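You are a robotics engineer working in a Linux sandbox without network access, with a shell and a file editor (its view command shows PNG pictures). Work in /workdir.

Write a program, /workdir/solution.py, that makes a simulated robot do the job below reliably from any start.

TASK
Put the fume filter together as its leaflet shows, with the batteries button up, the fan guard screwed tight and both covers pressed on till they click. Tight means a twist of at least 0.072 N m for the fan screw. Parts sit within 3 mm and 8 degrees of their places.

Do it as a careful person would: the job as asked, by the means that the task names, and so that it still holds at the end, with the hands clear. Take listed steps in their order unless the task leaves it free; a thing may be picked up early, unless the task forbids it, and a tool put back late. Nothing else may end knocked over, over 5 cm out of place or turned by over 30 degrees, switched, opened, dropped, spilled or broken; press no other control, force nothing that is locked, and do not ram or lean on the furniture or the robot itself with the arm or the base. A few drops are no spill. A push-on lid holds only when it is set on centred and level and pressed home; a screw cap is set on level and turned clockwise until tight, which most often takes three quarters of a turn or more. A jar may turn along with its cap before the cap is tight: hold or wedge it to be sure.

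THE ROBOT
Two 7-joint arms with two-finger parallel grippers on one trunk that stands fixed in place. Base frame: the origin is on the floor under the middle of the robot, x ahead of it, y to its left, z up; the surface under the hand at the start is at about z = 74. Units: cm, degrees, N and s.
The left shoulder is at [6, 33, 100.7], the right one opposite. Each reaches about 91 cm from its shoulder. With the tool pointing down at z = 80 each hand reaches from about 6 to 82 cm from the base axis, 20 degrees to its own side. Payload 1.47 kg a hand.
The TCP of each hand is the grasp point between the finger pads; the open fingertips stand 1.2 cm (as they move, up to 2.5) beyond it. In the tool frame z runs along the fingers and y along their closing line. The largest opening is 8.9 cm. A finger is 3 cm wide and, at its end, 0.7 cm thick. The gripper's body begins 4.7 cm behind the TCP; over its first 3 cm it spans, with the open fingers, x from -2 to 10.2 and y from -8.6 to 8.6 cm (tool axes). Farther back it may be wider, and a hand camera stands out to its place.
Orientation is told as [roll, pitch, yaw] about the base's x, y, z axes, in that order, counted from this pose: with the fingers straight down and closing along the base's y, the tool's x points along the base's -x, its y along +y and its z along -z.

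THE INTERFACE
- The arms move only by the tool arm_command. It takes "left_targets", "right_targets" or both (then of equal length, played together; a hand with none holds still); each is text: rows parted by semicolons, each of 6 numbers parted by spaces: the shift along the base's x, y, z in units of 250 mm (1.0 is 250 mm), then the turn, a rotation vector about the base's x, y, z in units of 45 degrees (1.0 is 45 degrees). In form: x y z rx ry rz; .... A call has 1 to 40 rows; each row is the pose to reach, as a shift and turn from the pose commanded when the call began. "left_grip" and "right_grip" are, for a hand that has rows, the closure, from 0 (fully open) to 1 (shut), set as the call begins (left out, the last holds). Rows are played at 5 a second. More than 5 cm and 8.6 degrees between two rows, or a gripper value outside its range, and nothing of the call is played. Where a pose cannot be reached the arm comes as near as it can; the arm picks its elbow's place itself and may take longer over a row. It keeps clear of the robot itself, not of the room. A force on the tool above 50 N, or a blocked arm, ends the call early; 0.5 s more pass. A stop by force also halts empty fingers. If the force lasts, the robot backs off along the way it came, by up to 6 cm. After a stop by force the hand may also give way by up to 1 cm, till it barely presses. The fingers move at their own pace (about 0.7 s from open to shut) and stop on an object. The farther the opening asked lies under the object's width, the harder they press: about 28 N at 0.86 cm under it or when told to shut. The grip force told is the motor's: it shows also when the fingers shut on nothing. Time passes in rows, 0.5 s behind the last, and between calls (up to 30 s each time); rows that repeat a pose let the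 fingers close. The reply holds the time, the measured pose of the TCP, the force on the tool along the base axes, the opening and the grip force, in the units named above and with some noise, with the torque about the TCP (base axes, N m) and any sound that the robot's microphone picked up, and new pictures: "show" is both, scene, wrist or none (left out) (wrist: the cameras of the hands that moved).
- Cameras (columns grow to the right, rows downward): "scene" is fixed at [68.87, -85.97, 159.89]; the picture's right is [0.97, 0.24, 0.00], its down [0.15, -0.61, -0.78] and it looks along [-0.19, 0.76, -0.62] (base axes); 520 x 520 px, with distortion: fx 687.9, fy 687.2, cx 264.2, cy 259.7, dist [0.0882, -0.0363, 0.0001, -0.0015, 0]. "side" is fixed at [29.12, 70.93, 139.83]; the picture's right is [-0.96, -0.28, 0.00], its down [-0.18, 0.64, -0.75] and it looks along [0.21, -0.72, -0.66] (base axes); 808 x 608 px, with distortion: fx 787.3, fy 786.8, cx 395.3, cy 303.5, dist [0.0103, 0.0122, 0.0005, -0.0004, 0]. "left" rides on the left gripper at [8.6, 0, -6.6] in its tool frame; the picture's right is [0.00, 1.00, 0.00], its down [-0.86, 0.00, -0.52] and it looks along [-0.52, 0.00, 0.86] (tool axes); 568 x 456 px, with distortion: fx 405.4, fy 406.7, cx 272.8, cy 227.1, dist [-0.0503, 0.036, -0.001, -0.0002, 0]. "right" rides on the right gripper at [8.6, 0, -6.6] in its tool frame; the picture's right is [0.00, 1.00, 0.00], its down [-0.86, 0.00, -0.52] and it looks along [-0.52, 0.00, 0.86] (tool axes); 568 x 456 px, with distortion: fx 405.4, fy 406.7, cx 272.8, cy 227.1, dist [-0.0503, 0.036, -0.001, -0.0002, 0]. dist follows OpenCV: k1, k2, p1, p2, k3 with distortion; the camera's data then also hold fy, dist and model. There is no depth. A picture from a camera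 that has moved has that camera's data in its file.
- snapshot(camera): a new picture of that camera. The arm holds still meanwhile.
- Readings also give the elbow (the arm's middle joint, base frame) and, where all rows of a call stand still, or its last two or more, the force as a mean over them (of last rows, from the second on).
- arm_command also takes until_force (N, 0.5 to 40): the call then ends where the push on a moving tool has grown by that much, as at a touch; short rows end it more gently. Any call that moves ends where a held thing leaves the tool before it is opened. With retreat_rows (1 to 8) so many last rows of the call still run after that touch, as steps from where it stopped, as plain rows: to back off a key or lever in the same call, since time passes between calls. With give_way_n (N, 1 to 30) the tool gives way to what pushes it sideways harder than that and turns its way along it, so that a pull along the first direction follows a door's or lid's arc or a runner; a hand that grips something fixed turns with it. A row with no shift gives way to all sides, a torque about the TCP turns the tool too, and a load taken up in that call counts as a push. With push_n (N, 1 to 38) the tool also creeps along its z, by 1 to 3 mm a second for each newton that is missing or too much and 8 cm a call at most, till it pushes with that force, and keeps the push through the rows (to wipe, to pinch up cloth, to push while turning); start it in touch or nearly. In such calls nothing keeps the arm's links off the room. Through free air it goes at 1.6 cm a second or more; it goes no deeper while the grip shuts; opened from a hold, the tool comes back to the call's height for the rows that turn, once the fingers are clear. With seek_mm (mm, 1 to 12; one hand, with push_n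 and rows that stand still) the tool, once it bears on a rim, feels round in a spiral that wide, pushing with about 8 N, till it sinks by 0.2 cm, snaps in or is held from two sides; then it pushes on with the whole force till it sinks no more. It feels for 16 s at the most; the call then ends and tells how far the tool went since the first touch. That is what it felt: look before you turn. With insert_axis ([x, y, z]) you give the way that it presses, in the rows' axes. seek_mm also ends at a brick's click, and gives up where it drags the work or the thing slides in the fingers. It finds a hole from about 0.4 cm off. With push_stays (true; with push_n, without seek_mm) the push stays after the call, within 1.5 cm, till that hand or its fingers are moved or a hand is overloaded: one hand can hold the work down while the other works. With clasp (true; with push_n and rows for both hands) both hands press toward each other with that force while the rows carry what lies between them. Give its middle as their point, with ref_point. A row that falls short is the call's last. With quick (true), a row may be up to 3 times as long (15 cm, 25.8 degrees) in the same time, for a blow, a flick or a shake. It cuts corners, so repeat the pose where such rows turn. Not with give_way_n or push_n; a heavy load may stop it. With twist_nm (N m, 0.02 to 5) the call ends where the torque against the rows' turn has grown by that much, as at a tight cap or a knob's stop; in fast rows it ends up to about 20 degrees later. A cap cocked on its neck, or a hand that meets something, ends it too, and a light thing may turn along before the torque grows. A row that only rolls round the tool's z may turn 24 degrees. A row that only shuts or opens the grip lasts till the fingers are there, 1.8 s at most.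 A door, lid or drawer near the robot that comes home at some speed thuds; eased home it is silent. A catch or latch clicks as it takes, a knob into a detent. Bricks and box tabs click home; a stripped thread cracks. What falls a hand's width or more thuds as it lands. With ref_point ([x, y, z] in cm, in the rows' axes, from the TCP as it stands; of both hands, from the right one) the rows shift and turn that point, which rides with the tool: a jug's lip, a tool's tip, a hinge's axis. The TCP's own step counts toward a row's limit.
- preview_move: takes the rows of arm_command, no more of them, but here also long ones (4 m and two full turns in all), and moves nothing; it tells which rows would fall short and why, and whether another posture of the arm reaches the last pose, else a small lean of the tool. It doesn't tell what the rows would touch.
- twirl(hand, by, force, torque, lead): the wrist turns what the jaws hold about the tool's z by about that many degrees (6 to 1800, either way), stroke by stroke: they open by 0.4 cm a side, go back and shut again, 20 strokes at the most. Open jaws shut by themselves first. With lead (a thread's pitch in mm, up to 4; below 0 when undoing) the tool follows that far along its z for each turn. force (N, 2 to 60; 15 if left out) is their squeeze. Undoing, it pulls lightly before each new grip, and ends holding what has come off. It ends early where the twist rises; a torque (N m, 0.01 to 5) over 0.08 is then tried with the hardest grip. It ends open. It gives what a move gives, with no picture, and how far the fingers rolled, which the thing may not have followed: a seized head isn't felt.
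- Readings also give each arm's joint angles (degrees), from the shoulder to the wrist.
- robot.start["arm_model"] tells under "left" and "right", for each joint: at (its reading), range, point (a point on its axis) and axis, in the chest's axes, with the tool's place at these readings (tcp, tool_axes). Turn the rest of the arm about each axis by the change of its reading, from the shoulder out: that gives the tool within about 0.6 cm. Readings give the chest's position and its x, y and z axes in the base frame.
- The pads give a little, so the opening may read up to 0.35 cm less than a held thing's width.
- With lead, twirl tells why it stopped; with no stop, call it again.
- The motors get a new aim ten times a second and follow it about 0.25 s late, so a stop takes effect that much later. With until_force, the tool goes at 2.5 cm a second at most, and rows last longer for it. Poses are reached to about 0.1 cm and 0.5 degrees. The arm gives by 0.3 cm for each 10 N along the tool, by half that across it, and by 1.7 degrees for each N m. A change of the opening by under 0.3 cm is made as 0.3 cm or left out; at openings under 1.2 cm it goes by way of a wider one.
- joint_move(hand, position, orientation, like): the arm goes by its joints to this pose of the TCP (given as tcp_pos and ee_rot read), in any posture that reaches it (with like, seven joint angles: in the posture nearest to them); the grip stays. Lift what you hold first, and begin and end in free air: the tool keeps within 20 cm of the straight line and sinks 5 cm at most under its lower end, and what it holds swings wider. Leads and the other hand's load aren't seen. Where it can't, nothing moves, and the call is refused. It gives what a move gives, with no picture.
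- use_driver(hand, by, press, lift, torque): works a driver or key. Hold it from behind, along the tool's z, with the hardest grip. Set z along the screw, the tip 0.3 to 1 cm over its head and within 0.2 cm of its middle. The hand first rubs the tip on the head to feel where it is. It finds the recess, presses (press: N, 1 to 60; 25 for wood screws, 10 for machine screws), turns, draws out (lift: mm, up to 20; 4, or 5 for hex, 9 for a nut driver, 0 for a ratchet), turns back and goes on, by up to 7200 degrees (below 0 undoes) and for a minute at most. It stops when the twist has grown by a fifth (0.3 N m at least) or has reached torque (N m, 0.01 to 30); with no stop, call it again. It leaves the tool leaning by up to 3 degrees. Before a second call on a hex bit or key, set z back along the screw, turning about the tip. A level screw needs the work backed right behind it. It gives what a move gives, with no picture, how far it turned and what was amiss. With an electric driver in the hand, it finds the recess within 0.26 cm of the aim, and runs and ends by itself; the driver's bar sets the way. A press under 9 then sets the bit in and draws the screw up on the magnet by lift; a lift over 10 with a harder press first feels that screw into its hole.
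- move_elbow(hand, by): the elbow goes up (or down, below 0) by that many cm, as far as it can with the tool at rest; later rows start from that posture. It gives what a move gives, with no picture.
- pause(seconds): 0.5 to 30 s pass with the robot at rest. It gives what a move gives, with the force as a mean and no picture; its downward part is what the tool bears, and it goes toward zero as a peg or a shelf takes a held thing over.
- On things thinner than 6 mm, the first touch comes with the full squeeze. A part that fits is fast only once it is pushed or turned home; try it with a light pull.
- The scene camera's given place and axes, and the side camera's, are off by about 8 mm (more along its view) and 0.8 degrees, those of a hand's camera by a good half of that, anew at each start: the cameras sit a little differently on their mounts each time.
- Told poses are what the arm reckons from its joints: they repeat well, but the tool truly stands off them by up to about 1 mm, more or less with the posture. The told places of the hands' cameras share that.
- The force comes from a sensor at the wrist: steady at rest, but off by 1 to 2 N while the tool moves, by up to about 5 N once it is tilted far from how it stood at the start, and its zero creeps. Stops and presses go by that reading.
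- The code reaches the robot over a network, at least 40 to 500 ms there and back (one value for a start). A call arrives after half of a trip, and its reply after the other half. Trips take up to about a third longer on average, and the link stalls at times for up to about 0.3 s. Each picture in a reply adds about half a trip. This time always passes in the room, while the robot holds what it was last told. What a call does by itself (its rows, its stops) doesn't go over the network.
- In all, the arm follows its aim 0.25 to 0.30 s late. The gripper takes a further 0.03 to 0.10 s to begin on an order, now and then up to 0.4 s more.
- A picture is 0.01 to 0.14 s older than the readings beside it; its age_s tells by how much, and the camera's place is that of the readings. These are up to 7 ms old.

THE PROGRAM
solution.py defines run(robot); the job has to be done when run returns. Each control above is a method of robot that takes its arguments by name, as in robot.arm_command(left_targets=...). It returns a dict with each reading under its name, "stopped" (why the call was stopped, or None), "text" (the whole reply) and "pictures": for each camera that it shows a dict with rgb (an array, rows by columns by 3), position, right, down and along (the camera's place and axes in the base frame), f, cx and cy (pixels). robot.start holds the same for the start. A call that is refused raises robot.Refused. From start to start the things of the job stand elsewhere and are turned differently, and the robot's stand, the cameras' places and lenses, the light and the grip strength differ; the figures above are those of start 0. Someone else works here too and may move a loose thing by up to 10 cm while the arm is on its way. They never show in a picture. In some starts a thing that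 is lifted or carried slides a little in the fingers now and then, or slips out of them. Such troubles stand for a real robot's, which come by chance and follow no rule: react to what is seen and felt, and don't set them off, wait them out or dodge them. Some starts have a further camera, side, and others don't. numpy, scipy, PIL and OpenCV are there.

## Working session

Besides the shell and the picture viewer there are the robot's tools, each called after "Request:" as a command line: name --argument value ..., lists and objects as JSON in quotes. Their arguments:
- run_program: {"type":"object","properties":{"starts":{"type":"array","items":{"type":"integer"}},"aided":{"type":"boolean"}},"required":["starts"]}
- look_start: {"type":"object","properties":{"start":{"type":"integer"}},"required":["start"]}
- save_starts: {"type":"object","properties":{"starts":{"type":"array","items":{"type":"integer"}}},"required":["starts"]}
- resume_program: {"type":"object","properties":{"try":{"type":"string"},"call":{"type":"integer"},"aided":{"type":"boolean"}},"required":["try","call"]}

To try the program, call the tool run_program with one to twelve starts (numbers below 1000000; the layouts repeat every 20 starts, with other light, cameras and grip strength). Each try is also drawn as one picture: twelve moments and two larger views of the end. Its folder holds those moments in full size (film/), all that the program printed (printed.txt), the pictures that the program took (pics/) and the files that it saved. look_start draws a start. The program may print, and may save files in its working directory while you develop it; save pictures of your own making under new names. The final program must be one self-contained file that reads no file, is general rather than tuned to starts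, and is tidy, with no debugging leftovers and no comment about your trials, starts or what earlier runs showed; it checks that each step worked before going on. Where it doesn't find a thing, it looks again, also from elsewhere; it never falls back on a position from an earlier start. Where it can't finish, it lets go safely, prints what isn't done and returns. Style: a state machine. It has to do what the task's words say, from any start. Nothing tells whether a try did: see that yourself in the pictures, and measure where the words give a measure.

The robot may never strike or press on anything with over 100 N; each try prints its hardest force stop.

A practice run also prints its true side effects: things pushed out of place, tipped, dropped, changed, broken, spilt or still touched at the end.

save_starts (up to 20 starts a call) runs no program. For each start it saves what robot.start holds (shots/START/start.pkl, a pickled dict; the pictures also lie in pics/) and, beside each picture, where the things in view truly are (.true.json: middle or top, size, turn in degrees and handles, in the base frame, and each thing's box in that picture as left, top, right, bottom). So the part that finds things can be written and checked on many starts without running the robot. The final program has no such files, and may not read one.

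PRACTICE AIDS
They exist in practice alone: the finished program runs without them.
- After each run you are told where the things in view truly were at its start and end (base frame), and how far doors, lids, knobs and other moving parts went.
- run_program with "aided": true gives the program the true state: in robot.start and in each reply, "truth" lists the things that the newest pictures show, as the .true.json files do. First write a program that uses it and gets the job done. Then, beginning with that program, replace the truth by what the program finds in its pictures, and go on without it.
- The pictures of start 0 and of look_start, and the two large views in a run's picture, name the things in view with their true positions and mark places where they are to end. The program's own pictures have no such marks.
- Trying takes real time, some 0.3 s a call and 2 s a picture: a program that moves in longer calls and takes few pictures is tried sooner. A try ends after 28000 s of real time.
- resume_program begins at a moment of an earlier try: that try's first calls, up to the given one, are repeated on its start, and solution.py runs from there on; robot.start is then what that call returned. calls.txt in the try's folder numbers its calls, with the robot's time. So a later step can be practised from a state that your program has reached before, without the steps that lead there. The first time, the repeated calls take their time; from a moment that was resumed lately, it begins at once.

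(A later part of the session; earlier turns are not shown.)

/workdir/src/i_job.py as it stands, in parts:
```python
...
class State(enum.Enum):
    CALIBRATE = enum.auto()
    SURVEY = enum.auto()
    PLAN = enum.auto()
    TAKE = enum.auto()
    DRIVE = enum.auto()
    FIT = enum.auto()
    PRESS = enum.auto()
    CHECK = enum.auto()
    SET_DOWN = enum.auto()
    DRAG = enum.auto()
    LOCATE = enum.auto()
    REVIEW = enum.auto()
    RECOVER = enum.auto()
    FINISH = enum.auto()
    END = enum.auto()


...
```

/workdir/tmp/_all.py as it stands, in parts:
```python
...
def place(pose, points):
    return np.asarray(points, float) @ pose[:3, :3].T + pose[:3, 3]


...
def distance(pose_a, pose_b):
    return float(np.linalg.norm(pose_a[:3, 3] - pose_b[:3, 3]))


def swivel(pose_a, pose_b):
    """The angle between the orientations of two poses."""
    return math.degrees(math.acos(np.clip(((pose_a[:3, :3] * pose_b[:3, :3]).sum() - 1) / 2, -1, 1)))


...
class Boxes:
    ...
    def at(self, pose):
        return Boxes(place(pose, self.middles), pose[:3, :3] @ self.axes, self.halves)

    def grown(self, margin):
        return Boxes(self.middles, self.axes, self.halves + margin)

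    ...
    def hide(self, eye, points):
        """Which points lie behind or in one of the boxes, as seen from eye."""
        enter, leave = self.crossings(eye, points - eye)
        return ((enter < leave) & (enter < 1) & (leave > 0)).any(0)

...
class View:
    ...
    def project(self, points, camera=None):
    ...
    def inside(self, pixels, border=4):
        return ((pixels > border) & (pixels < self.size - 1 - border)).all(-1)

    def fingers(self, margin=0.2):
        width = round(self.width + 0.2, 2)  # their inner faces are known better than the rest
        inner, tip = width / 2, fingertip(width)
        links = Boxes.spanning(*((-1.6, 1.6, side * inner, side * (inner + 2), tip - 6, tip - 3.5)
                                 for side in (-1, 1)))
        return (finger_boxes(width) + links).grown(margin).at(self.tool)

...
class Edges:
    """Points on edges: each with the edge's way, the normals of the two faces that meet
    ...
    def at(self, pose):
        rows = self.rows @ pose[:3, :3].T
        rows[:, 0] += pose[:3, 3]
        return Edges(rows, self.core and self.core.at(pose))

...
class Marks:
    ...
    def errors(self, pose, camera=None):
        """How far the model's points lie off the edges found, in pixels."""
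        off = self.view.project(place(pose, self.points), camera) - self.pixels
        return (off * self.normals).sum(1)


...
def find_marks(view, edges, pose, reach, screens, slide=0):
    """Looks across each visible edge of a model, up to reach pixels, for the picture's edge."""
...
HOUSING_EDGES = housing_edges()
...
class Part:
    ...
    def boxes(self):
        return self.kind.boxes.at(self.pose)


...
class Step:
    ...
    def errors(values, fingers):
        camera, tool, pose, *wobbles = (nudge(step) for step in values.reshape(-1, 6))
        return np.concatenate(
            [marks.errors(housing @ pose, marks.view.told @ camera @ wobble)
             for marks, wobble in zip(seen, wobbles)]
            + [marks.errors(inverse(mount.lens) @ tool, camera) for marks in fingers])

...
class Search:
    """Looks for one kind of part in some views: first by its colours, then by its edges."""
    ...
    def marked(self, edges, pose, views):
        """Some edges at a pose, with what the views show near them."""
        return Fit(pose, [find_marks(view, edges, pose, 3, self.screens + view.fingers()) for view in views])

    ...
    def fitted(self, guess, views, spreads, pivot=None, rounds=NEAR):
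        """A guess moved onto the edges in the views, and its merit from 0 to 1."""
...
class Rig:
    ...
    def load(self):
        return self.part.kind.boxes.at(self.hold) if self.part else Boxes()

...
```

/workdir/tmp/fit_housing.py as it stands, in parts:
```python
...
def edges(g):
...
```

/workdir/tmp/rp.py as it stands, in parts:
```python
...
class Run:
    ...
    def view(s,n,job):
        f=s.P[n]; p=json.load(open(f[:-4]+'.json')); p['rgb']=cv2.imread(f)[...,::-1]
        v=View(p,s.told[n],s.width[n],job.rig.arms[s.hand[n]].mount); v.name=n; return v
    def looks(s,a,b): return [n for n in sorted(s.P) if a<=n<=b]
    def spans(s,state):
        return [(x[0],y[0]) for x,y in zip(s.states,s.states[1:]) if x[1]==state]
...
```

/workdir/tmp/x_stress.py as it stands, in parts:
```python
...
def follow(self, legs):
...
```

```bash
cd /workdir; cat src/f_search.py
```

```text
# --------------------------------------------------------------------------- finding the parts

class Trouble(Exception):
    """A step did not work out."""


class NoWay(Trouble):
    """The arm cannot get to a pose."""


class World:
    """What is known of the bench."""

    def __init__(self):
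        self.housing = self.leaflet = None
        self.parts = []
        self.obstacles = Boxes()  # places at which something was felt that has not been seen
        self.mishaps = []         # the transfers in which taking a part has failed
        self.in_doubt = False     # whether the fan and its guard may have left their seats

    def level(self, height):
        return self.housing[2, 3] + height

    def loose(self, kind):
        return [part for part in self.parts if part.kind is kind and not part.fitted]

    def overlooks(self, view):
        """Whether a view was taken from high enough to tell where on the bench the housing stands."""
        x, y, z = place(inverse(self.housing), view.eye)
        return z > 0.8 * math.hypot(max(0, abs(x) - 9.2), max(0, abs(y) - 4))

    def follow(self, views, without=None, screens=Boxes()):
        """Brings the place of the board, with all that is on it, up to date from views of the housing."""
        views = [view for view in views if self.overlooks(view)]
        if not views:
            return
        edges = sum((part.kind.edges.at(inverse(self.housing) @ part.pose) for part in self.parts
                     if part.fitted and part.kind not in (SCREW, DRIVER) and part is not without), HOUSING_EDGES)
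        edges = Edges(edges.rows, self.screens(without).at(inverse(self.housing)))
        fit = refit(views, edges, self.housing, (0.15, 0.15, 1e-3, 1e-3, 1e-3, 0.25), screens)
        note("housing", six(inverse(self.housing) @ fit.pose), round(fit.share, 2), fit.count); show(views[-1], edges, fit.pose, "housing")  #DEV
        if fit.share > 0.5 and fit.count > 50:
            for part in self.parts:
                part.pose = fit.pose @ inverse(self.housing) @ part.pose
            self.housing = fit.pose

    def screw_hole(self, screw, views, screens=Boxes()):
        """The top of the guard's hole that is nearest to a pose, as the views show it; None where
        they do not show the guard."""
        guard = next(part for part in self.parts if part.kind is GUARD)
        fit = refit(views, GUARD.edges, guard.pose, (0.15, 0.15, 0.03, 0.2, 0.2, 1),
                    self.screens(guard) + screens)
        note("guard", six(inverse(guard.pose) @ fit.pose), round(fit.share, 2), fit.count); show(views[0], GUARD.edges, fit.pose, "guard")  #DEV
        if fit.share < 0.45:
            self.in_doubt = True
            return None
        holes = place(fit.pose, [(0, side * SCREW_Y, GUARD.size[2] / 2) for side in (1, -1)])
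        return min(holes, key=lambda hole: np.linalg.norm(hole - screw[:3, 3]))

    def holder_shift(self, step, views, without=None, screens=Boxes()):
        """How the block that has a step's seat lies off its known place; None where the views do not show it."""
        fit = fit_pose(views, step.holder, self.housing, (0.3, 0.3, 0.01, 0.01, 0.01, 0.5), FAR,
                       self.screens(without) + screens, self.housing @ step.seat)
        note("holder", six(inverse(self.housing @ step.seat) @ fit.pose @ step.seat), round(fit.share, 2), fit.count); show(views[0], step.holder, fit.pose, "holder")  #DEV
        return fit.pose @ inverse(self.housing) if fit.share > 0.45 and fit.count > 20 else None

    def free_racks(self, without=None):
        """The steps into those holes of the rack that no part takes up or covers, the roomiest first."""
        parts = sum((part.boxes for part in self.parts if part is not without), Boxes())
        rooms = {step: SCREW.boxes.at(self.housing @ step.seat).gap(parts, 9.0) for step in RACK_STEPS}
        return sorted((step for step in RACK_STEPS if rooms[step] > 0.3), key=rooms.get, reverse=True)

    def has_screw(self, seat, views):
        """Whether the views show a screw in its seat."""
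        lights = [hole_light(view, hole) for view in views if (hole := self.screw_hole(seat, [view])) is not None]
        return bool(lights) and np.median(lights) > 0.78

    def stands_plainly(self, part):
        """Whether a part stands upright on the board, with its middle well within the edge."""
        pose = inverse(self.housing) @ part.pose
        return (pose[2, 2] > 0.999 and abs(pose[2, 3] - part.kind.size[2] / 2 - BOARD_TOP) < 0.2
                and (pose[:2, 3] - 1 > BOARD[::2]).all() and (pose[:2, 3] + 1 < BOARD[1::2]).all())

    def lying_on_housing(self):
        """The loose parts that lie on the housing, the topmost first."""
        over = Boxes.spanning((-9.2, 9.2, -4, 4, 0, 9)).at(self.housing)
        parts = [part for part in self.parts
                 if not part.fitted and part.pose[2, 3] > self.level(0) and part.boxes.gap(over) < 0]
        return sorted(parts, key=lambda part: -part.pose[2, 3])

    def lying(self, without=None):
        """The blocks, the housing and the parts."""
        return sum((part.boxes for part in self.parts if part is not without),
                   (HOUSING_BOXES + BLOCK_BOXES).at(self.housing))

    def things(self, without=None):
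        """All that stands on the bench."""
        return self.lying(without) + LEAFLET_BOXES.at(self.leaflet)

    def screens(self, without=None):
        """What may hide a part's edges."""
        return (self.things(without) + BOARD_BOXES.at(self.housing)).grown(-0.08)

    def floor(self, points, without=None):
        """The height of what lies under each point."""
        tops = (self.lying(without) + BOARD_BOXES.at(self.housing)).tops(np.reshape(points, (-1, 3)))
        return np.maximum(tops, self.level(TABLE_TOP)).reshape(np.shape(points)[:-1])

    def within(self, points):
        """Which points lie on or round the board, and before the leaflet."""
        x, y, _ = np.moveaxis(place(inverse(self.housing), points), -1, 0)
        along, _, before = np.moveaxis(place(inverse(self.leaflet), points), -1, 0)
        return ((x > BOARD[0] - 12) & (x < BOARD[1] + 14) & (y > BOARD[2] - 5) & (y < BOARD[3] + 12)
                & ((before > 0.1) | (np.abs(along) > LEAFLET_WIDTH / 2 + 1)))


class Shades:
    """For each pixel of a view, from 0 to 1, how well it fits the look of each kind of part."""

    def __init__(self, view, world):
        self.free = view.free > 0
        self.greener, self.bluer = np.moveaxis(view.tint - view.mount.white.astype(np.float32), 2, 0).copy()
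        self.light = np.log(view.soft.max(2) + 10)
        plain = np.log(view.rgb.mean(2) + 10)
        self.detail = np.abs(cv2.GaussianBlur(plain, (0, 0), 0.6) - cv2.GaussianBlur(plain, (0, 0), 1.6))
        self.scale = view.focal[0] / (view.eye[2] - world.level(BOARD_TOP))  # pixels to a cm
        self.housing = view.outline(HOUSING_BOXES.at(world.housing)) > 0
        self.wood = view.covered(BOARD_BOXES.at(world.housing)) & ~self.housing
        self.table = ~(self.wood | self.housing | view.covered(LEAFLET_BOXES.at(world.leaflet)))

    def usual(self, image, surface):
        chosen = surface & self.free
        return np.percentile(image[chosen], 60) if chosen.any() else 0.0

    def thin(self, image, across):
        """By how much streaks and spots up to so many cm across stand over their ground."""
        disc = cv2.getStructuringElement(cv2.MORPH_ELLIPSE, (2 * round(across * self.scale / 2) + 1,) * 2)
        return cv2.morphologyEx(image, cv2.MORPH_TOPHAT, disc)

    def green(self):
        return ramp(self.greener - 0.6 * self.bluer, 0.13, 0.24) * ramp(self.greener, 0.06, 0.18)

    def blue(self):
        return ramp(self.bluer, 0.28, 0.45) * ramp(self.bluer - self.greener, 0.1, 0.25)

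    def yellow(self):
        return ramp(self.bluer - 1.3 * self.greener, -0.38, -0.58)

    def orange(self):
        return ramp(self.greener - 0.25 * self.bluer, -0.14, -0.22)

    def grey(self):
        """Neither coloured nor wood."""
        wood = min(self.usual(self.bluer, self.wood), -0.3)
        return (ramp(self.bluer, wood + 0.05, wood + 0.2) * (1 - self.blue)
                * ramp(self.greener - self.bluer, 0.3, 0.2) * (1 - self.green))

    def dark(self):
        darker = self.wood.astype(np.float32)
        for surface in (self.housing, self.table):
            darker[surface] = ramp(self.light[surface] - self.usual(self.light, surface), -0.1, -0.45)
        return self.grey * darker

    def grille(self):
        slots = cv2.GaussianBlur(self.thin(-self.light, 0.6), (0, 0), 0.4 * self.scale)
        return ramp(slots, 0.03, 0.15) * cv2.GaussianBlur(self.grey, (0, 0), 0.4 * self.scale)

    def shiny(self):
        detail = cv2.GaussianBlur(self.detail, (0, 0), 1.1)
        busy = ramp(detail - 1.3 * np.median(detail), 0.003, 0.025)
        corners = cv2.cornerMinEigenVal(self.light, 2 * round(0.8 * self.scale) + 1)
        compact = ramp(np.sqrt(np.maximum(corners, 0)) * self.scale, 0.08, 0.25)  # no part of a long line
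        gleam = np.where(self.wood, self.thin(self.bluer, 1.5), 0.5 * self.thin(self.light, 1.3))
        return compact * (0.4 * busy + 0.6 * ramp(gleam, 0.03, 0.25) * np.minimum(1, 0.3 + 2 * busy))


def off_rest(kind, pose):
    """How many degrees a pose leans from the nearest in which the part rests on a level surface."""
    return angle_between(nearest_up(kind, pose), pose[2, :3])


def nearest_up(kind, pose):
    """The part's own axis that would point up if it settled from this pose."""
    if kind.is_round:
        ups = [np.r_[unit(pose[2, :2] + 1e-9) * np.linalg.norm(rest[2, :2]), rest[2, 2]] for rest in kind.rests]
    else:
        ups = [(rest @ spin)[2, :3] for rest in kind.rests for spin in kind.turns]
    return max(ups, key=lambda up: up @ pose[2, :3])


def is_level(kind, pose):
    return off_rest(kind, pose) < 3


class Search:
    """Looks for one kind of part in some views: first by its colours, then by its edges."""

    def __init__(self, world, kind, views, without=None):
        self.world, self.kind, self.views, self.without = world, kind, views, without
        self.screens = world.screens(without)
        self.votes = {view: self.votes_of(view, kind.colours) for view in views}

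    def votes_of(self, view, colours):
        """For each pixel, from -1 to 1, whether it shows such a part; 0 where it cannot tell."""
        view.shades = view.shades or Shades(view, self.world)
        likeness = np.max([getattr(view.shades, colour) for colour in colours], 0)
        others = [part for part in self.world.parts if part is not self.without]
        clear = self.apart_from(others, view)
        if colours[0] in ("green", "yellow"):  # these also tell where the part lies on another one
            alike = [part for part in others if colours[0] in part.kind.colours]
            clear = np.maximum(clear, getattr(view.shades, colours[0]) * self.apart_from(alike, view))
        return cv2.GaussianBlur(((2 * likeness - 1) * clear).astype(np.float32), (0, 0), 0.8)

    def apart_from(self, parts, view):
        """1 for the pixels that show neither these parts nor the blocks nor the fingers, else 0."""
        boxes = sum((part.boxes for part in parts), BLOCK_BOXES.at(self.world.housing))
        return view.free * (1 - view.outline(boxes.grown(0.1)))

    def seeds(self, most, thorough):
        """The patches that look most like the part: a point of each, and from where it was seen."""
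        found, span = [], sorted(self.kind.size)[1]
        for view in self.views:
            votes = self.votes[view] if thorough else (
                self.votes_of(view, self.kind.colours[:1]) * (view.shades.wood + 0.6 * view.shades.table))
            votes = np.maximum(votes, 0)[::2, ::2]
            blur = max(0.25 * span, 0.35) * view.shades.scale / 2
            weight = cv2.GaussianBlur(votes, (0, 0), blur) - 0.8 * cv2.GaussianBlur(votes, (0, 0), 3 * blur)
            peaks = (weight == ndimage.maximum_filter(weight, int(2 * blur) + 3)) & (weight > 0.02)
            pixels = [2 * pixel for pixel in np.argwhere(peaks)[:, ::-1] if view.inside(2 * pixel, 12)]
            for column, row in pixels:
                point = view.on_level((column, row), self.world.level(BOARD_TOP + min(self.kind.size) / 2))[0]
                found.append((weight[row // 2, column // 2], point, view.eye))
        seeds = []
        for _, point, eye in sorted(found, key=lambda entry: -entry[0]):
            if self.world.within(point) and all(np.linalg.norm(point - other) > 0.4 * span + 1 for other, _ in seeds):
                seeds.append((point, eye))
        return seeds[:most]

    def best_views(self, point, most=4):
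        """The nearest views that show a point."""
        shown = [view for view in self.views if view.inside(view.project(point), 15)
                 and not (view.fingers() + self.screens).hide(view.eye, point[None])[0]]
        return sorted(shown, key=lambda view: np.linalg.norm(view.eye - point))[:most]

    def attitudes(self, leaning):
        """Rotations to try: the part's rests, or else the leans between them, at all yaws."""
        kind = self.kind
        if leaning:
            leans = (22, 45, 68) + (112, 135) * (kind in (SCREW, DRIVER))
            rests = [turn(axis, lean) for axis in (Y, X)[:2 - kind.is_round] for lean in leans]
        else:
            rests = kind.rests[:2 if kind.is_round else 3]
        upright = [kind.is_round and abs(rest[2, 2]) > 0.99 for rest in rests]
        whole = leaning or kind in (SCREW, DRIVER)
        return [turn(Z, yaw) @ rest for rest, same in zip(rests, upright)
                for yaw in range(0, 1 if same else 360 if whole else 180, 15 if leaning else 10)]

    def levels(self, point, eye):
        """The heights of the surfaces on which a part that is seen along this ray may rest."""
        heights = self.world.level(np.arange(TABLE_TOP, 4, 0.5))
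        ray = eye + np.outer((heights - eye[2]) / (point[2] - eye[2]), point - eye)
        points = ray[:, None] + 1.2 * compass(4)
        floors = self.world.floor(points, self.without)
        over = points[..., 2] - floors
        return np.unique(np.round(floors[(over > 0) & (over < max(self.kind.size) / 2 + 0.5)], 2))[:3]

    def evidence(self, pose, view, shifts, edges=None):
        """How well a view bears out a pose, for each of some shifts of it:
        by the given edges alone, else by all of the part's edges and colours."""
        middle, trust = pose[:3, 3], 0.0 if edges else self.kind.trust
        edges, skin = (edges or self.kind.edges).at(pose), self.kind.skin @ pose[:3, :3].T
        areas = skin[:, 1] @ unit(view.eye - middle)
        some, patches = (np.flatnonzero(shown) for shown in (edges.facing(view.eye), areas > 0))
        some, patches = some[::1 + len(some) // 70], patches[::1 + len(patches) // 50]
        points, count = np.r_[edges.points[some], middle + skin[patches, 0]], len(some)
        pixels = view.project(points)
        ways = view.project(points[:count] + 0.01 * edges.ways[some]) - pixels[:count]
        layers = np.round(np.arctan2(ways[:, 0], -ways[:, 1]) * 8 / np.pi).astype(int) % 8
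        shown = view.inside(pixels) & ~self.screens.hide(view.eye, points + 0.03 * (view.eye - points))
        moves = view.project(middle + shifts) - view.project(middle)
        columns, rows = (np.clip((pixels[:, None, k] + moves[:, k] + 0.5).astype(int), 0, view.size[k] - 1)
                         for k in (0, 1))
        shown = shown[:, None] * view.free[rows, columns]
        edged = view.slopes[layers[:, None], rows[:count], columns[:count]].astype(float) * shown[:count]
        coloured = self.votes[view][rows[count:], columns[count:]] * shown[count:]
        return edged.sum(0) / max(count, 1) + trust * areas[patches] @ coloured / (areas[patches].sum() + 1e-6)

    def guesses(self, point, eye, views, leaning, most=5):
        """The poses near a seed that the views bear out best."""
        steps = np.linspace(-1, 1, 17) * (0.4 + max(self.kind.size) / 4.5)
        shifts = np.array([(x, y, 0) for x in steps for y in steps])
        found = []
        for level, attitude in itertools.product(self.levels(point, eye), self.attitudes(leaning)):
            height = level - place(attitude, self.kind.hull)[:, 2].min()
            pose = placed_at(attitude, eye + (point - eye) * (height - eye[2]) / (point[2] - eye[2]))
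            merits = sum(self.evidence(pose, view, shifts) for view in views)
            found.append((merits.max(), shift(*shifts[merits.argmax()]) @ pose))
        found.sort(key=lambda entry: -entry[0])
        return [pose for merit, pose in found[:most] if merit > 0.6 * found[0][0]]

    def polished(self, pose, views, leaning):
        """A guess moved in ever smaller steps to where the evidence is greatest, and its merit."""
        slants = range(-leaning, leaning + 1)
        ways = np.array(list(itertools.product(range(-3, 4), range(-3, 4), slants)))
        for size in (1.0, 0.6, 0.35, 0.2):
            tries, shifts = [], 0.1 * size * ways
            for yaw, lean in itertools.product((0, -1, 1), slants):
                spin = turn(Z, 5 * size * yaw) @ turn(np.cross(Z, pose[:3, 2]) + 1e-9, 9 * size * lean)
                turned = placed_at(spin @ pose, pose[:3, 3])
                merits = sum(self.evidence(turned, view, shifts) for view in views) / len(views)
                tries.append((merits.max(), shift(*shifts[merits.argmax()]) @ turned))
            merit, pose = max(tries, key=lambda entry: entry[0])
        ends = np.outer((-2.7, 2.7), unit(pose[:3, 2] * (1, 1, 0) + 1e-9))
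        beyond = sum(self.evidence(pose, view, ends) for view in views) / len(views)
        return pose, 2 * (merit - max(0.0, beyond.max()))  # a rib or a line of print runs on past its ends

    def marked(self, edges, pose, views):
        """Some edges at a pose, with what the views show near them."""
        return Fit(pose, [find_marks(view, edges, pose, 3, self.screens + view.fingers()) for view in views])

    def proof(self, pose, views):
        """From 0 to 1, how plainly the views show both the head and the shank of a screw."""
        head, shank = (np.mean([self.evidence(pose, view, np.zeros((1, 3)), edges) for view in views])
                       for edges in (HEAD_EDGES, SHANK_EDGES))
        fit = self.marked(SCREW.edges, pose, views)
        return (min(head / 0.21, shank / 0.35, 1) + min(fit.support(1.2) / max(0.6 * fit.count, 1), 1)) / 2

    def levelled(self, pose):
        """The nearest pose in which the part rests on a level surface."""
        way = pose[:3, :3] @ nearest_up(self.kind, pose)
        level = placed_at(turn(np.cross(way, Z) + 1e-9, angle_between(way, Z)) @ pose, pose[:3, 3])
        floors = self.world.floor(pose[:3, 3] + 0.3 * compass(4), self.without)
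        drops = floors - place(level, self.kind.edges.points)[:, 2].min()
        return raised(level, drops[np.abs(drops).argmin()])

    def fitted(self, guess, views, spreads, pivot=None, rounds=NEAR):
        """A guess moved onto the edges in the views, and its merit from 0 to 1."""
        fit = fit_pose(views, self.kind.edges, guess, spreads, rounds, self.screens, pivot)
        skin, votes, areas = self.kind.skin @ fit.pose[:3, :3].T, 0.0, 1e-6
        for view in views:
            pixels = view.project(fit.pose[:3, 3] + skin[:, 0])
            shown = np.maximum(skin[:, 1] @ unit(view.eye - fit.pose[:3, 3]), 0) * view.inside(pixels)
            votes, areas = votes + shown @ view.sample(pixels[None], self.votes[view])[0], areas + shown.sum()
        return fit.pose, fit.share / self.kind.sharpness * (0.75 + 0.25 * votes / areas)

    def track(self, pose, views):
        """A known pose brought up to date, and its merit. Its height and lean are kept."""
        if self.kind is SCREW:
            return self.standing(pose, views) if pose[2, 2] > 0.99 else self.polished(pose, views, False)
        lean = 0.03 if is_level(self.kind, pose) and self.kind is not DRIVER else 2.0
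        yaw = 0.01 if self.kind.is_round and abs(pose[2, 2]) > 0.99 else 6.0
        return self.fitted(pose, views, (0.4, 0.4, 0.01 + lean / 20, lean, lean, yaw))

    def refined(self, guess, views):
        """The best pose near a guess, and its merit; lying level unless the views speak against it."""
        if self.kind is SCREW:
            pose, merit = self.polished(guess, views, not is_level(SCREW, guess))
        else:
            pose, merit = self.fitted(guess, views, (0.4, 0.4, 0.15, 5, 5, 8))
        level = self.levelled(pose)
        found = [] if is_level(self.kind, pose) and distance(level, pose) < 0.35 else [(pose, merit)]
        if off_rest(self.kind, pose) < 20:
            found.append(self.track(level, views))
        if self.kind is SCREW:
            needed = 1.07 - 0.06 * len(views)  # the fewer the views, the more plainly they have to show it
            found = [(pose, merit * ramp(self.proof(pose, views), needed - 0.3, needed)) for pose, merit in found]
        return max(found, key=self.rank)

    def rank(self, entry):
        """A merit, less what makes the pose unlikely."""
        kind, (pose, merit) = self.kind, entry
        sunk = (kind.bulk or kind.boxes).at(pose).grown(-0.2).gap(self.screens) < 0
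        if sunk or kind.boxes.at(pose).gap(self.screens + BENCH_BOXES.at(self.world.housing)) > 0.5:
            merit -= 1 if kind is SCREW else 0.25
        if kind is SCREW and pose[2, 3] > self.world.level(0):  # grilles and slots have many edges like a screw's
            merit -= 0.17
        vain = sum(distance(pose, mishap.pose) < 1 for mishap in self.world.mishaps)
        return (merit - 0.07 * (vain + (not is_level(kind, pose)))
                - 0.05 * (abs(nearest_up(kind, pose)[2] ** 2 - kind.rests[0][2, 2] ** 2) > 0.5))

    def righted(self, pose, views):
        """The pose or its turn upside down, whichever the telling edges bear out better."""
        def telling(candidate):
            fit = self.marked(self.kind.tell, candidate, views)
            return fit.support(1.5) - 0.4 * fit.count + candidate[2, 2]
        flips = [] if self.kind in (SCREW, DRIVER) else [pose @ UPSIDE_DOWN]
        return max([pose] + flips, key=telling)

    def around(self, point, eye, thorough=True, hints=()):
        """The best pose near a seed and its rank, or None. Hints are poses that the part may be near."""
        views = self.best_views(point)
        if not views:
            return None
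        found = [self.refined(self.fitted(hint, views, (1, 1, 1, 15, 15, 15), rounds=WIDE)[0], views)
                 for hint in hints if self.kind is not SCREW]
        found += [self.refined(guess, views) for guess in self.guesses(point, eye, views[:3], False)]
        if max(map(self.rank, found), default=0.0) < 0.72 and (thorough or len(self.levels(point, eye)) != 1):
            found += [self.refined(guess, views) for guess in self.guesses(point, eye, views[:3], True)]
        best = max(found, key=self.rank, default=None)
        return best and (best[0], self.rank(best) - 0.2 * (len(views) == 1))

    def best(self, thorough, shunned=()):
        """The likeliest pose of such a part and its rank, or None."""
        found = [self.in_rack()] if self.kind is SCREW else []
        for point, eye in self.seeds(12 if thorough else 6, thorough):
            entry = self.around(point, eye, thorough)
            if entry and all(distance(entry[0], pose) > 1.5 for pose in shunned):
                found.append(entry)
                if entry[1] > 0.6 and is_level(self.kind, entry[0]):
                    break
        return likeliest(found)

    def near(self, point, hints):
        """The likeliest pose of such a part at or round a point and its rank, or None."""
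        found = self.around(point, self.views[0].eye, True, hints)
        if found and found[1] > 0.6:
            return found
        other = self.best(True)
        if found and other and found[1] > max(0.4, other[1] - 0.2) and distance(found[0], other[0]) > 5:
            return found
        return likeliest((found, other))

    def misses(self, pose):
        """Whether the views show a pose's place, but no such part there."""
        views = self.best_views(pose[:3, 3])
        return bool(views) and self.track(pose, views)[1] < 0.25

    def standing(self, pose, views):
        """An upright screw's pose moved into the nearest hole of the rack, and its merit there."""
        step = min(RACK_STEPS, key=lambda step: distance(self.world.housing @ step.seat, pose))
        moved = self.world.holder_shift(step, views)
        if moved is None:
            return pose, 0.0
        pose = placed_at(pose, (moved @ self.world.housing @ step.seat)[:3, 3])
        filled = np.median([hole_light(view, pose[:3, 3]) for view in views]) - 0.55
        return pose, self.polished(pose, views, False)[1] + 0.5 * min(filled, 0.4)

    def in_rack(self):
        """The likeliest pose of a screw that stands in the rack and its merit, or None."""
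        seats = [self.world.housing @ step.seat for step in self.world.free_racks(self.without)]
        found = [self.standing(seat, views) for seat in seats if (views := self.best_views(place(seat, HEAD * Z)))]
        note("in rack?", [(six(inverse(self.world.housing) @ pose)[:3], round(merit, 2)) for pose, merit in found])  #DEV
        return likeliest(found)

    def in_stand(self):
        """The likeliest pose of the driver in its stand, where it may lean a little, and its merit."""
        tip = self.world.housing @ STAND @ shift(z=DRIVER_TIP)
        views = self.best_views(place(tip, -2 * DRIVER_TIP * Z))
        if not views:
            return self.world.housing @ STAND, 0.0
        leans = [UPRIGHT] + [turn(axis, 3) for axis in compass(4)]
        return likeliest(self.fitted(tip @ lean @ turn(Z, yaw) @ shift(z=-DRIVER_TIP), views,
                                     (0.15, 0.15, 0.03, 2, 2, 10), tip)
                         for lean in leans for yaw in range(-20, 160, 30))


def likeliest(entries):
    return max(filter(None, entries), key=lambda entry: entry[1], default=None)


def hole_light(view, hole):
    """How light a hole for a screw is against the surface round it: about a half where it is empty."""
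    inside, around = (view.sample(view.project(hole + points)[None], view.soft)[0].mean(1)
                      for points in (np.r_[0.08 * compass(12), 0.2 * compass(12)], 0.55 * compass(24)))
    note("hole", round(np.percentile(inside, 85) / np.percentile(around, 60), 2))  #DEV
    return np.percentile(inside, 85) / np.percentile(around, 60)
```

```bash
cd /workdir/tmp; sed -n '/^class View/,$p' ../src/c_vision.py | head -c 16000; cat > seat1.py <<'EOF'
import glob,re,collections,numpy as np
D=collections.defaultdict(list)
for f in sorted(glob.glob('/workdir/runs/05[0-6]_*/log.txt')+glob.glob('/workdir/runs/04[6-9]_*/log.txt')):
    for l in open(f):
        m=re.match(r'== (\w+) @(\d+) (.*?) setb',l)
        if m: st,n,k=m.groups()
        if l.startswith('seated?'): D[k,st].append(float(l.split()[-1]))
for k in sorted(D): print(k,len(D[k]),np.percentile(D[k],[0,5,25,50,75,100]).round(2) if k[1]=='CHECK' else sorted(D[k]))
EOF
python3 seat1.py
```

```text
class View:
    """One picture of a hand camera, with where it was taken."""

    def __init__(self, picture, told_tool, width, mount):
        self.told_tool, self.width, self.mount, self.shades = told_tool, width, mount, None
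        self.rgb = picture["rgb"].astype(np.float32)
        self.soft = cv2.GaussianBlur(self.rgb, (0, 0), 1.0)
        self.told = frame(picture["along"], picture["down"], picture["position"])
        self.focal = np.array([picture["f"], picture.get("fy", picture["f"])])
        self.centre = np.array([picture["cx"], picture["cy"]])
        self.dist = np.array(picture.get("dist", np.zeros(5)), float)
        self.size = np.array(self.rgb.shape[1::-1])

    @property
    def pose(self):
        return self.mount.base @ self.told @ self.mount.camera

    @property
    def tool(self):
        return self.mount.base @ self.told @ inverse(self.mount.lens) @ self.mount.tool

    @property
    def eye(self):
        return self.pose[:3, 3]

    def project(self, points, camera=None):
        local = place(inverse(self.pose if camera is None else camera), points)
        flat = np.clip(local[..., :2] / np.maximum(local[..., 2:], 0.5), -1.5, 1.5)
        x, y = flat[..., 0], flat[..., 1]
        k1, k2, p1, p2, k3 = self.dist
        r2 = x * x + y * y
        radial = 1 + r2 * (k1 + r2 * (k2 + r2 * k3))
        bent = np.stack([x * radial + 2 * p1 * x * y + p2 * (r2 + 2 * x * x),
                         y * radial + 2 * p2 * x * y + p1 * (r2 + 2 * y * y)], -1)
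        return bent * self.focal + self.centre

    def rays(self, pixels):
        matrix = np.array([[self.focal[0], 0, self.centre[0]],
                           [0, self.focal[1], self.centre[1]], [0, 0, 1]])
        flat = cv2.undistortPoints(np.reshape(pixels, (-1, 1, 2)).astype(float), matrix, self.dist)
        return unit(np.c_[flat[:, 0], np.ones(len(flat))]) @ self.pose[:3, :3].T

    def on_level(self, pixels, height):
        """Where the pixels' rays meet a level plane."""
        rays = self.rays(pixels)
        return self.eye + rays * (height - self.eye[2]) / np.minimum(rays[:, 2:], -0.05)

    def sample(self, pixels, image=None):
        pixels = pixels.astype(np.float32)
        return cv2.remap(self.rgb if image is None else image, pixels[..., 0], pixels[..., 1],
                         cv2.INTER_LINEAR, borderMode=cv2.BORDER_REPLICATE)

    def inside(self, pixels, border=4):
        return ((pixels > border) & (pixels < self.size - 1 - border)).all(-1)

    def fingers(self, margin=0.2):
        width = round(self.width + 0.2, 2)  # their inner faces are known better than the rest
        inner, tip = width / 2, fingertip(width)
        links = Boxes.spanning(*((-1.6, 1.6, side * inner, side * (inner + 2), tip - 6, tip - 3.5)
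                                 for side in (-1, 1)))
        return (finger_boxes(width) + links).grown(margin).at(self.tool)

    def as_from(self, other):
        """This picture as if it were taken from another's place: true for what the hand holds."""
        twin = copy.copy(self)
        twin.told = other.told
        return twin

    def opened(self):
        """This picture as if the fingers stood wider: the sides of what they hold then count as in sight."""
        twin = copy.copy(self)
        twin.width += 0.8
        return twin

    def outline(self, boxes):
        """A mask of the pixels that the boxes cover."""
        mask = np.zeros(self.rgb.shape[:2], np.uint8)
        for corners in self.project(boxes.corners()):
            cv2.fillConvexPoly(mask, cv2.convexHull(np.round(corners).astype(np.int32)), 1)
        return mask

    def free(self):
        """A mask of the pixels that the hand's own fingers leave free."""
        return 1 - self.outline(self.fingers())

    @property
    def tint(self):
        """How much greener and how much bluer than red each pixel is."""
        logs = np.log(self.soft + 4)
        return logs[..., 1:] - logs[..., :1]

    def slopes(self):
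        """For each of eight directions, how clearly the picture changes along it, from -1 to 1."""
        logs = np.log(self.soft + 20)
        across, down = (cv2.Sobel(logs, -1, dx, 1 - dx, scale=0.125) for dx in (1, 0))
        steep = np.array([np.sqrt(((x * across + y * down) ** 2).mean(2))
                          for x, y, _ in compass(16)[:8].astype(np.float32)])
        steep *= (steep / (steep.max(0) + 1e-6)) ** 6
        clear = np.array([cv2.GaussianBlur(layer / (layer + 0.02), (0, 0), 1.2) for layer in steep])
        return (clear - 0.6 * clear.mean(0)).astype(np.float16)

    def ground(self):
        """The rays of every fourth pixel, as a picture."""
        columns, rows = np.meshgrid(*(np.arange(1.5, end, 4) for end in self.size))
        return self.rays(np.stack([columns, rows], -1)).reshape(*rows.shape, 3)

    def covered(self, boxes):
        """A coarse mask of the pixels that boxes cover, however far these reach out of the picture."""
        hidden = boxes.hide(self.eye, self.eye + 200 * self.ground.reshape(-1, 3))
        return cv2.resize(hidden.reshape(self.ground.shape[:2]).astype(np.float32), self.size) > 0.5


class Edges:
    """Points on edges: each with the edge's way, the normals of the two faces that meet
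    there, and the way to its darker side (zero where either side may be darker).
    Between the facets of a round wall an edge shows only as part of the outline.
    The core is a part of the body that may hide some of its own edges."""

    def __init__(self, rows=(), core=None):
        self.rows, self.core = np.reshape(rows, (-1, 5, 3)).astype(float), core
        self.points, self.ways, self.first, self.second, self.dark = self.rows.swapaxes(0, 1)

    def __add__(self, other):
        return Edges(np.r_[self.rows, other.rows], self.core or other.core)

    def at(self, pose):
        rows = self.rows @ pose[:3, :3].T
        rows[:, 0] += pose[:3, 3]
        return Edges(rows, self.core and self.core.at(pose))

    def facing(self, eye):
        """Which of the edges the body itself leaves in sight."""
        sight = unit(eye - self.points)
        first, second = (self.first * sight).sum(1), (self.second * sight).sum(1)
        bend = 1 - (self.first * self.second).sum(1)
        shown = np.where((bend > 1e-6) & (bend < 0.2), first * second < 0, np.maximum(first, second) > 0.08)
        shown &= np.abs((self.ways * sight).sum(1)) < 0.97
        if self.core:
            shown[shown] = ~self.core.hide(eye, self.points[shown])
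        return shown

    @classmethod
    def line(cls, start, end, first, second, dark=(0, 0, 0), spacing=0.25):
        way = np.subtract(end, start)
        length = np.linalg.norm(way)
        inset = min(0.15 / length, 0.3)
        steps = np.linspace(inset, 1 - inset, max(2, round(length / spacing)))
        return cls([(start + step * way, way / length, first, second, dark) for step in steps])

    @classmethod
    def ring(cls, middle, radius, dark=0.0, normal=Z, rim=False):
        """A level circle; dark is 1 where its inside is darker, -1 where its outside is."""
        return cls([(middle + radius * out, np.cross(Z, out), normal, out if rim else normal,
                     -dark * out) for out in compass(max(14, round(radius * 25)))])

    @classmethod
    def wall(cls, radius, low, high, dark=0.0, spacing=0.25):
        """A round wall about the z axis, dark as for a ring."""
        outs, edges = compass(36), cls()
        for one, two in zip(outs, np.roll(outs, 1, 0)):
            out = unit(one + two)
            edges += cls.line(radius * out + low * Z, radius * out + high * Z, one, two,
                              -dark * out, spacing)
        return edges

    @classmethod
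    def cylinder(cls, radius, low, high, spacing=0.25):
        return (cls.wall(radius, low, high, spacing=spacing) + cls.ring(high * Z, radius, rim=True)
                + cls.ring(low * Z, radius, normal=-Z, rim=True))

    @classmethod
    def skin(cls, loops, borders):
        """A smooth body through loops of points, which run anticlockwise and from below.
        borders gives the darker side for the loops at which its colour changes."""
        along, upward = np.roll(loops, -1, 1) - loops, np.diff(loops, axis=0)
        faces, none = unit(np.cross(along[:-1] + along[1:], upward)), np.zeros_like(upward)
        middles, along = loops + along / 2, unit(along)
        hoops = np.stack([middles[1:-1], along[1:-1], faces[1:], faces[:-1], none[1:]], 2)
        edges = (cls(np.stack([loops[:-1] + upward / 2, unit(upward), faces, np.roll(faces, 1, 1), none], 2))
                 + cls(hoops[(faces[1:] * faces[:-1]).sum(2) < 0.9995]))
        for k, dark in borders.items():
            edges += cls(np.stack([middles[k], along[k], faces[k], faces[k], dark * upward[k]], 1))
        return edges

    @classmethod
    def rectangle(cls, middle, length, width, dark=0.0, normal=Z):
        """A level rectangle, dark as for a ring."""
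        edges = cls()
        for out, along, reach, half in ((X, Y, length / 2, width / 2), (Y, X, width / 2, length / 2)):
            for side in (-1, 1):
                centre = middle + side * reach * out
                edges += cls.line(centre - half * along, centre + half * along,
                                  normal, normal, -dark * side * out)
        return edges

    @classmethod
    def box(cls, size):
        half, edges = np.diag(size) / 2, cls()
        for axis in range(3):
            for one, two in itertools.product((-1, 1), repeat=2):
                a, b = one * half[axis - 1], two * half[axis - 2]
                edges += cls.line(a + b - half[axis], a + b + half[axis], unit(a), unit(b))
        return edges


def box_skin(size, spacing=0.55):
    """Patches of a box's surface: their middles, and normals as long as their areas."""
    patches = []
    for axis, side in itertools.product(range(3), (-1, 1)):
        counts = [1 if k == axis else max(2, round(size[k] / spacing)) for k in range(3)]
        steps = [[side / 2] if k == axis else (np.arange(n) + 0.5) / n - 0.5 for k, n in enumerate(counts)]
        normal = side * np.eye(3)[axis] * np.prod(size) / size[axis] / np.prod(counts)
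        patches += [(np.multiply(step, size), normal) for step in itertools.product(*steps)]
    return np.array(patches)


def round_skin(radius, low, high, spacing=0.45, ends=True):
    """Patches of a cylinder about the z axis, as box_skin gives them."""
    count, outs = max(2, round((high - low) / spacing)), compass(12)
    patches = [(radius * out + z * Z, out * math.pi * radius * (high - low) / (6 * count))
               for z in low + (np.arange(count) + 0.5) * (high - low) / count for out in outs]
    return np.array(patches + [(0.7 * radius * out + z * Z, side * Z * math.pi * radius ** 2 / 6)
                               for z, side in ((low, -1), (high, 1)) for out in outs[::2] if ends])


@dataclass
class Marks:
    """Edge points of a model and where they were found in one view."""
    view: View
    points: np.ndarray
    pixels: np.ndarray
    normals: np.ndarray
    weights: np.ndarray

    def errors(self, pose, camera=None):
        """How far the model's points lie off the edges found, in pixels."""
        off = self.view.project(place(pose, self.points), camera) - self.pixels
        return (off * self.normals).sum(1)


def edge_strength(slope, darker):
    """The strength of colour slopes; zero where they darken toward the wrong side."""
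    return np.sqrt((slope ** 2).mean(-1)) * (slope.sum(-1) * darker[:, None] <= 0)


def best_slide(view, pixels, normals, darker, slide):
    """The shift of up to slide pixels that lays the whole model best on the picture's edges."""
    steps = np.linspace(-slide, slide, 2 * math.ceil(slide / 1.5) + 1)
    shifts = np.stack(np.meshgrid(steps, steps), -1).reshape(-1, 2)
    some = slice(None, None, 1 + len(pixels) // 160)
    spots, normals = pixels[some, None] + shifts, normals[some, None]
    slope = (view.sample(spots + 1.2 * normals, view.soft)
             - view.sample(spots - 1.2 * normals, view.soft)) / 2.4
    strength = edge_strength(slope, darker[some])
    merit = (strength / (strength + 3)).mean(0) * (1 - 0.04 * (shifts ** 2).sum(1) / slide ** 2)
    return shifts[merit.argmax()]


def find_marks(view, edges, pose, reach, screens, slide=0):
    """Looks across each visible edge of a model, up to reach pixels, for the picture's edge."""
    seen = edges.at(pose)
    pixels = view.project(seen.points)
    keep = seen.facing(view.eye) & view.inside(pixels)
    keep[keep] = ~screens.hide(view.eye, seen.points[keep])
    if not keep.any():
        return Marks(view, np.zeros((0, 3)), np.zeros((0, 2)), np.zeros((0, 2)), np.zeros(0))
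    points, pixels = seen.points[keep], pixels[keep]
    ways = unit(view.project(points + 0.01 * seen.ways[keep]) - pixels)
    normals = ways[:, ::-1] * (1, -1)
    darker = np.sign(((view.project(points + 0.01 * seen.dark[keep]) - pixels) * normals).sum(1))
    if slide:
        pixels = pixels + best_slide(view, pixels, normals, darker, slide)
    steps = np.arange(-reach - 3, reach + 3.01, 0.5)
    across = pixels[:, None] + steps[None, :, None] * normals[:, None]
    profile = sum(view.sample(across + beside * ways[:, None]) for beside in (-2, -0.7, 0.7, 2)) / 4
    strength = edge_strength(2 * ndimage.gaussian_filter1d(profile, 1.6, axis=1, order=1), darker)
    peaks = (strength >= np.roll(strength, 1, 1)) & (strength > np.roll(strength, -1, 1))
    merit = np.sqrt(strength) * np.exp(-0.8 * (steps / reach) ** 2) * peaks * (np.abs(steps) <= reach)
    best, each = np.clip(merit.argmax(1), 1, len(steps) - 2), np.arange(len(points))
    before, top, after = (strength[each, best + k] for k in (-1, 0, 1))
    offset = steps[best] + 0.25 * np.clip((after - before) / (2 * top - before - after + 1e-6), -1, 1)
    weights = np.clip((top - 0.6) / 2.5, 0, 1) * (merit[each, best] > 0)
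    return Marks(view, edges.points[keep], pixels + offset[:, None] * normals, normals, weights)


def robust_solve(errors_of, weights, spreads, scale, prior=None, rounds=3):
    """Gauss-Newton for small steps that make the errors (pixels) least, with outliers
    beyond about scale left out. Each step is drawn to -prior as if known to its spread."""
    spreads = np.asarray(spreads, float)
    prior = np.zeros(len(spreads)) if prior is None else prior
    errors = errors_of(np.zeros(len(spreads)))
    slopes = np.column_stack([(errors_of(1e-3 * way) - errors) / 1e-3 for way in np.eye(len(spreads))])
    step = np.zeros(len(spreads))
    for _ in range(rounds):
        trust = weights / (1 + ((errors + slopes @ step) / scale) ** 2) ** 2
        step = np.linalg.solve(slopes.T * trust @ slopes + np.diag(spreads ** -2.0),
                               -slopes.T * trust @ errors - prior / spreads ** 2)
    return step


FAR = ((5, 25), (4, 8), (3, 0), (3, 0), (2, 0), (2, 0))  # rounds of a fit: reach and slide
WIDE = ((10, 12), (8, 0), (6, 0), (5, 0), (4, 0), (3, 0))
NEAR = ((4, 7), (4, 0), (3, 0), (2, 0), (2, 0))
HELD = ((4, 7), (4, 0), (3, 0), (3, 0))


@dataclass
class Fit:
    pose: np.ndarray
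    marks: list

    @property
    def count(self):
        return sum(len(marks.points) for marks in self.marks)

    def support(self, tolerance):
        """How many of the model's points have an edge within so many pixels."""
        return sum(marks.weights @ (np.abs(marks.errors(self.pose)) < tolerance) for marks in self.marks)

    def share_within(self, tolerance):
        return self.support(tolerance) / max(self.count, 12)

    @property
    def share(self):
        """The share of the model's visible edges that the pictures bear out."""
        return self.share_within(0.9)


def fit_pose(views, edges, guess, spreads, rounds, screens=Boxes(), pivot=None):
    """Moves a model from a guess till its edges lie on the pi('battery', 'CHECK') 77 [0.56 0.58 0.6  0.62 0.64 0.69]
('battery', 'LOCATE') 12 [0.15, 0.17, 0.18, 0.18, 0.18, 0.19, 0.19, 0.19, 0.21, 0.22, 0.22, 0.23]
('battery', 'SURVEY') 5 [0.15, 0.17, 0.17, 0.18, 0.19]
('blue cover', 'LOCATE') 3 [0.2, 0.21, 0.3]
('carbon cartridge', 'CHECK') 74 [0.53 0.56 0.64 0.71 0.77 0.81]
('carbon cartridge', 'LOCATE') 4 [0.34, 0.43, 0.46, 0.48]
('carbon cartridge', 'SURVEY') 11 [0.25, 0.26, 0.27, 0.27, 0.29, 0.3, 0.32, 0.33, 0.34, 0.35, 0.48]
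('fan', 'CHECK') 38 [0.56 0.58 0.61 0.66 0.69 0.76]
('fan', 'LOCATE') 6 [0.16, 0.16, 0.16, 0.16, 0.2, 0.2]
('fan guard', 'CHECK') 36 [0.7  0.71 0.72 0.72 0.74 0.75]
('fan guard', 'LOCATE') 6 [0.14, 0.15, 0.15, 0.17, 0.22, 0.27]
('fan guard', 'REVIEW') 8 [0.54, 0.59, 0.59, 0.6, 0.63, 0.63, 0.63, 0.64]
('green cover', 'LOCATE') 2 [0.23, 0.26]
('screwdriver', 'CHECK') 41 [0.23 0.39 0.42 0.44 0.56 0.8 ]
('screwdriver', 'LOCATE') 3 [0.13, 0.42, 0.44]
('screwdriver', 'SURVEY') 8 [0.11, 0.11, 0.11, 0.11, 0.11, 0.11, 0.12, 0.12]
('yellow filter', 'CHECK') 36 [0.49 0.62 0.67 0.69 0.72 0.76]
('yellow filter', 'LOCATE') 3 [0.38, 0.41, 0.43]
```

```bash
cd /workdir/tmp; cat > seat2.py <<'EOF'
from rp import *
out=[]
for name in sys.argv[2:]:
    R=Run(name); groups=[]
    for a,b in R.spans('LOCATE')+R.spans('REVIEW'): groups.append((a,R.looks(a+1,b)[:4]))
    for a,b in R.spans('CHECK'): groups.append((b,R.looks(a+1,b)[:1]))
    a,b=R.spans('CALIBRATE')[-1]; L=R.looks(a,b); groups+=[(b,L[1:5]),(b,L[-4:])]
    for a,ns in groups:
        if not ns: continue
        job=R.job(a); w=job.world
        if any(s.part for s in job.steps[10:]): continue
        views=[R.view(n,job) for n in ns]
        c=w.housing[:3,3]
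        w.follow(views)
        for i,step in enumerate(job.steps[:5]):
            seat=w.housing@step.seat
            if not all(v.inside(v.project(seat[:3,3]),60) and np.linalg.norm(v.eye-seat[:3,3])<30 and not v.fingers().hide(v.eye,seat[None,:3,3]+2.6*Z)[0] for v in views): continue
            part=step.part or Part(step.kind,seat)
            S=Search(w,step.kind,views,part)
            pose,merit=S.fitted(seat,views,(0.1,0.1,0.3,1.5,1.5,1.5))
            ok=distance(pose,seat)<0.3 and swivel(pose,seat)<5
            body=step.kind.boxes.at(seat).grown(-0.12); sup=cnt=0
            for v in views:
                m=find_marks(v,HOUSING_EDGES,w.housing,2,S.screens+v.fingers())
                hid=body.hide(v.eye,place(w.housing,m.points))
                sup+=(m.weights*(np.abs(m.errors(w.housing))<0.9))[hid].sum(); cnt+=hid.sum()
            top=Edges(step.kind.edges.rows[step.kind.edges.points[:,2]>2.3]); f=S.marked(top,pose,views)
            out.append((name,a,i,bool(step.part),len(views),merit,ok,sup/max(cnt,1),cnt,f.share,distance(pose,seat)))
pickle.dump(out,open(sys.argv[1],'wb'))
EOF
(OMP_NUM_THREADS=1 timeout 550 python3 seat2.py s1.pkl 056_start107 056_start113 056_start114 055_start21 055_start23 055_start25 2>&1 | tail -5) & sleep 3; OMP_NUM_THREADS=1 timeout 550 python3 seat2.py s2.pkl 056_start112 056_start116 056_start117 055_start22 055_start24 055_start26 2>&1 | tail -5; wait
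cat > seat3.py <<'EOF'
import pickle,numpy as np
D=pickle.load(open('s1.pkl','rb'))+pickle.load(open('s2.pkl','rb'))
np.set_printoptions(precision=2,suppress=True)
for k,I in (('bat',(0,1)),('yel',(2,)),('car',(3,4))):
  for multi in (0,1):
    for pos in (1,0):
        d=[x for x in D if x[2] in I and x[3]==pos and (x[4]>1)==multi]
        if d: print(k,'multi',multi,'pos',pos,len(d),'ok',sum(x[6] for x in d),*[f'{n} {np.percentile([x[j] for x in d],[0,3,50,97,100])}' for n,j in (('merit',5),('empty',7),('top',9))],min(x[8] for x in d))
EOF
python3 seat3.py
```

```text
bat multi 0 pos 1 112 ok 112 merit [0.5  0.53 0.64 0.73 0.75] empty [0.   0.   0.19 0.44 0.6 ] top [0.62 0.72 0.85 1.   1.  ] 7
bat multi 0 pos 0 12 ok 5 merit [0.09 0.1  0.18 0.35 0.36] empty [1. 1. 1. 1. 1.] top [0.11 0.11 0.2  0.46 0.47] 7
bat multi 1 pos 1 28 ok 28 merit [0.47 0.51 0.61 0.66 0.67] empty [0.05 0.05 0.13 0.22 0.22] top [0.67 0.68 0.82 0.88 0.89] 9
bat multi 1 pos 0 20 ok 2 merit [0.16 0.16 0.2  0.3  0.36] empty [0. 0. 1. 1. 1.] top [0.15 0.15 0.22 0.38 0.46] 0
yel multi 0 pos 1 58 ok 55 merit [0.39 0.42 0.71 0.76 0.77] empty [0.   0.   0.05 0.87 0.91] top [0.61 0.61 0.98 1.   1.  ] 14
yel multi 0 pos 0 14 ok 2 merit [0.32 0.33 0.39 0.48 0.49] empty [1. 1. 1. 1. 1.] top [0.63 0.64 0.76 0.85 0.87] 14
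yel multi 1 pos 1 6 ok 6 merit [0.47 0.49 0.67 0.75 0.75] empty [0.   0.   0.1  0.27 0.29] top [0.   0.12 0.92 0.99 0.99] 0
yel multi 1 pos 0 36 ok 4 merit [0.2  0.23 0.33 0.46 0.47] empty [0.72 0.76 1.   1.   1.  ] top [0.26 0.35 0.53 0.72 0.73] 49
car multi 0 pos 1 104 ok 101 merit [0.   0.4  0.64 0.81 0.86] empty [0.   0.   0.01 0.34 0.78] top [0.   0.04 0.87 1.   1.  ] 0
car multi 0 pos 0 72 ok 57 merit [0.12 0.14 0.33 0.55 0.6 ] empty [0.82 1.   1.   1.   1.  ] top [0.16 0.21 0.49 0.79 0.84] 18
car multi 1 pos 1 36 ok 35 merit [0.12 0.19 0.6  0.73 0.76] empty [0.   0.   0.01 0.05 0.06] top [0.   0.   0.76 0.9  0.96] 0
car multi 1 pos 0 70 ok 21 merit [0.19 0.2  0.35 0.54 0.57] empty [0.   0.74 1.   1.   1.  ] top [0.19 0.23 0.45 0.71 0.72] 0
```

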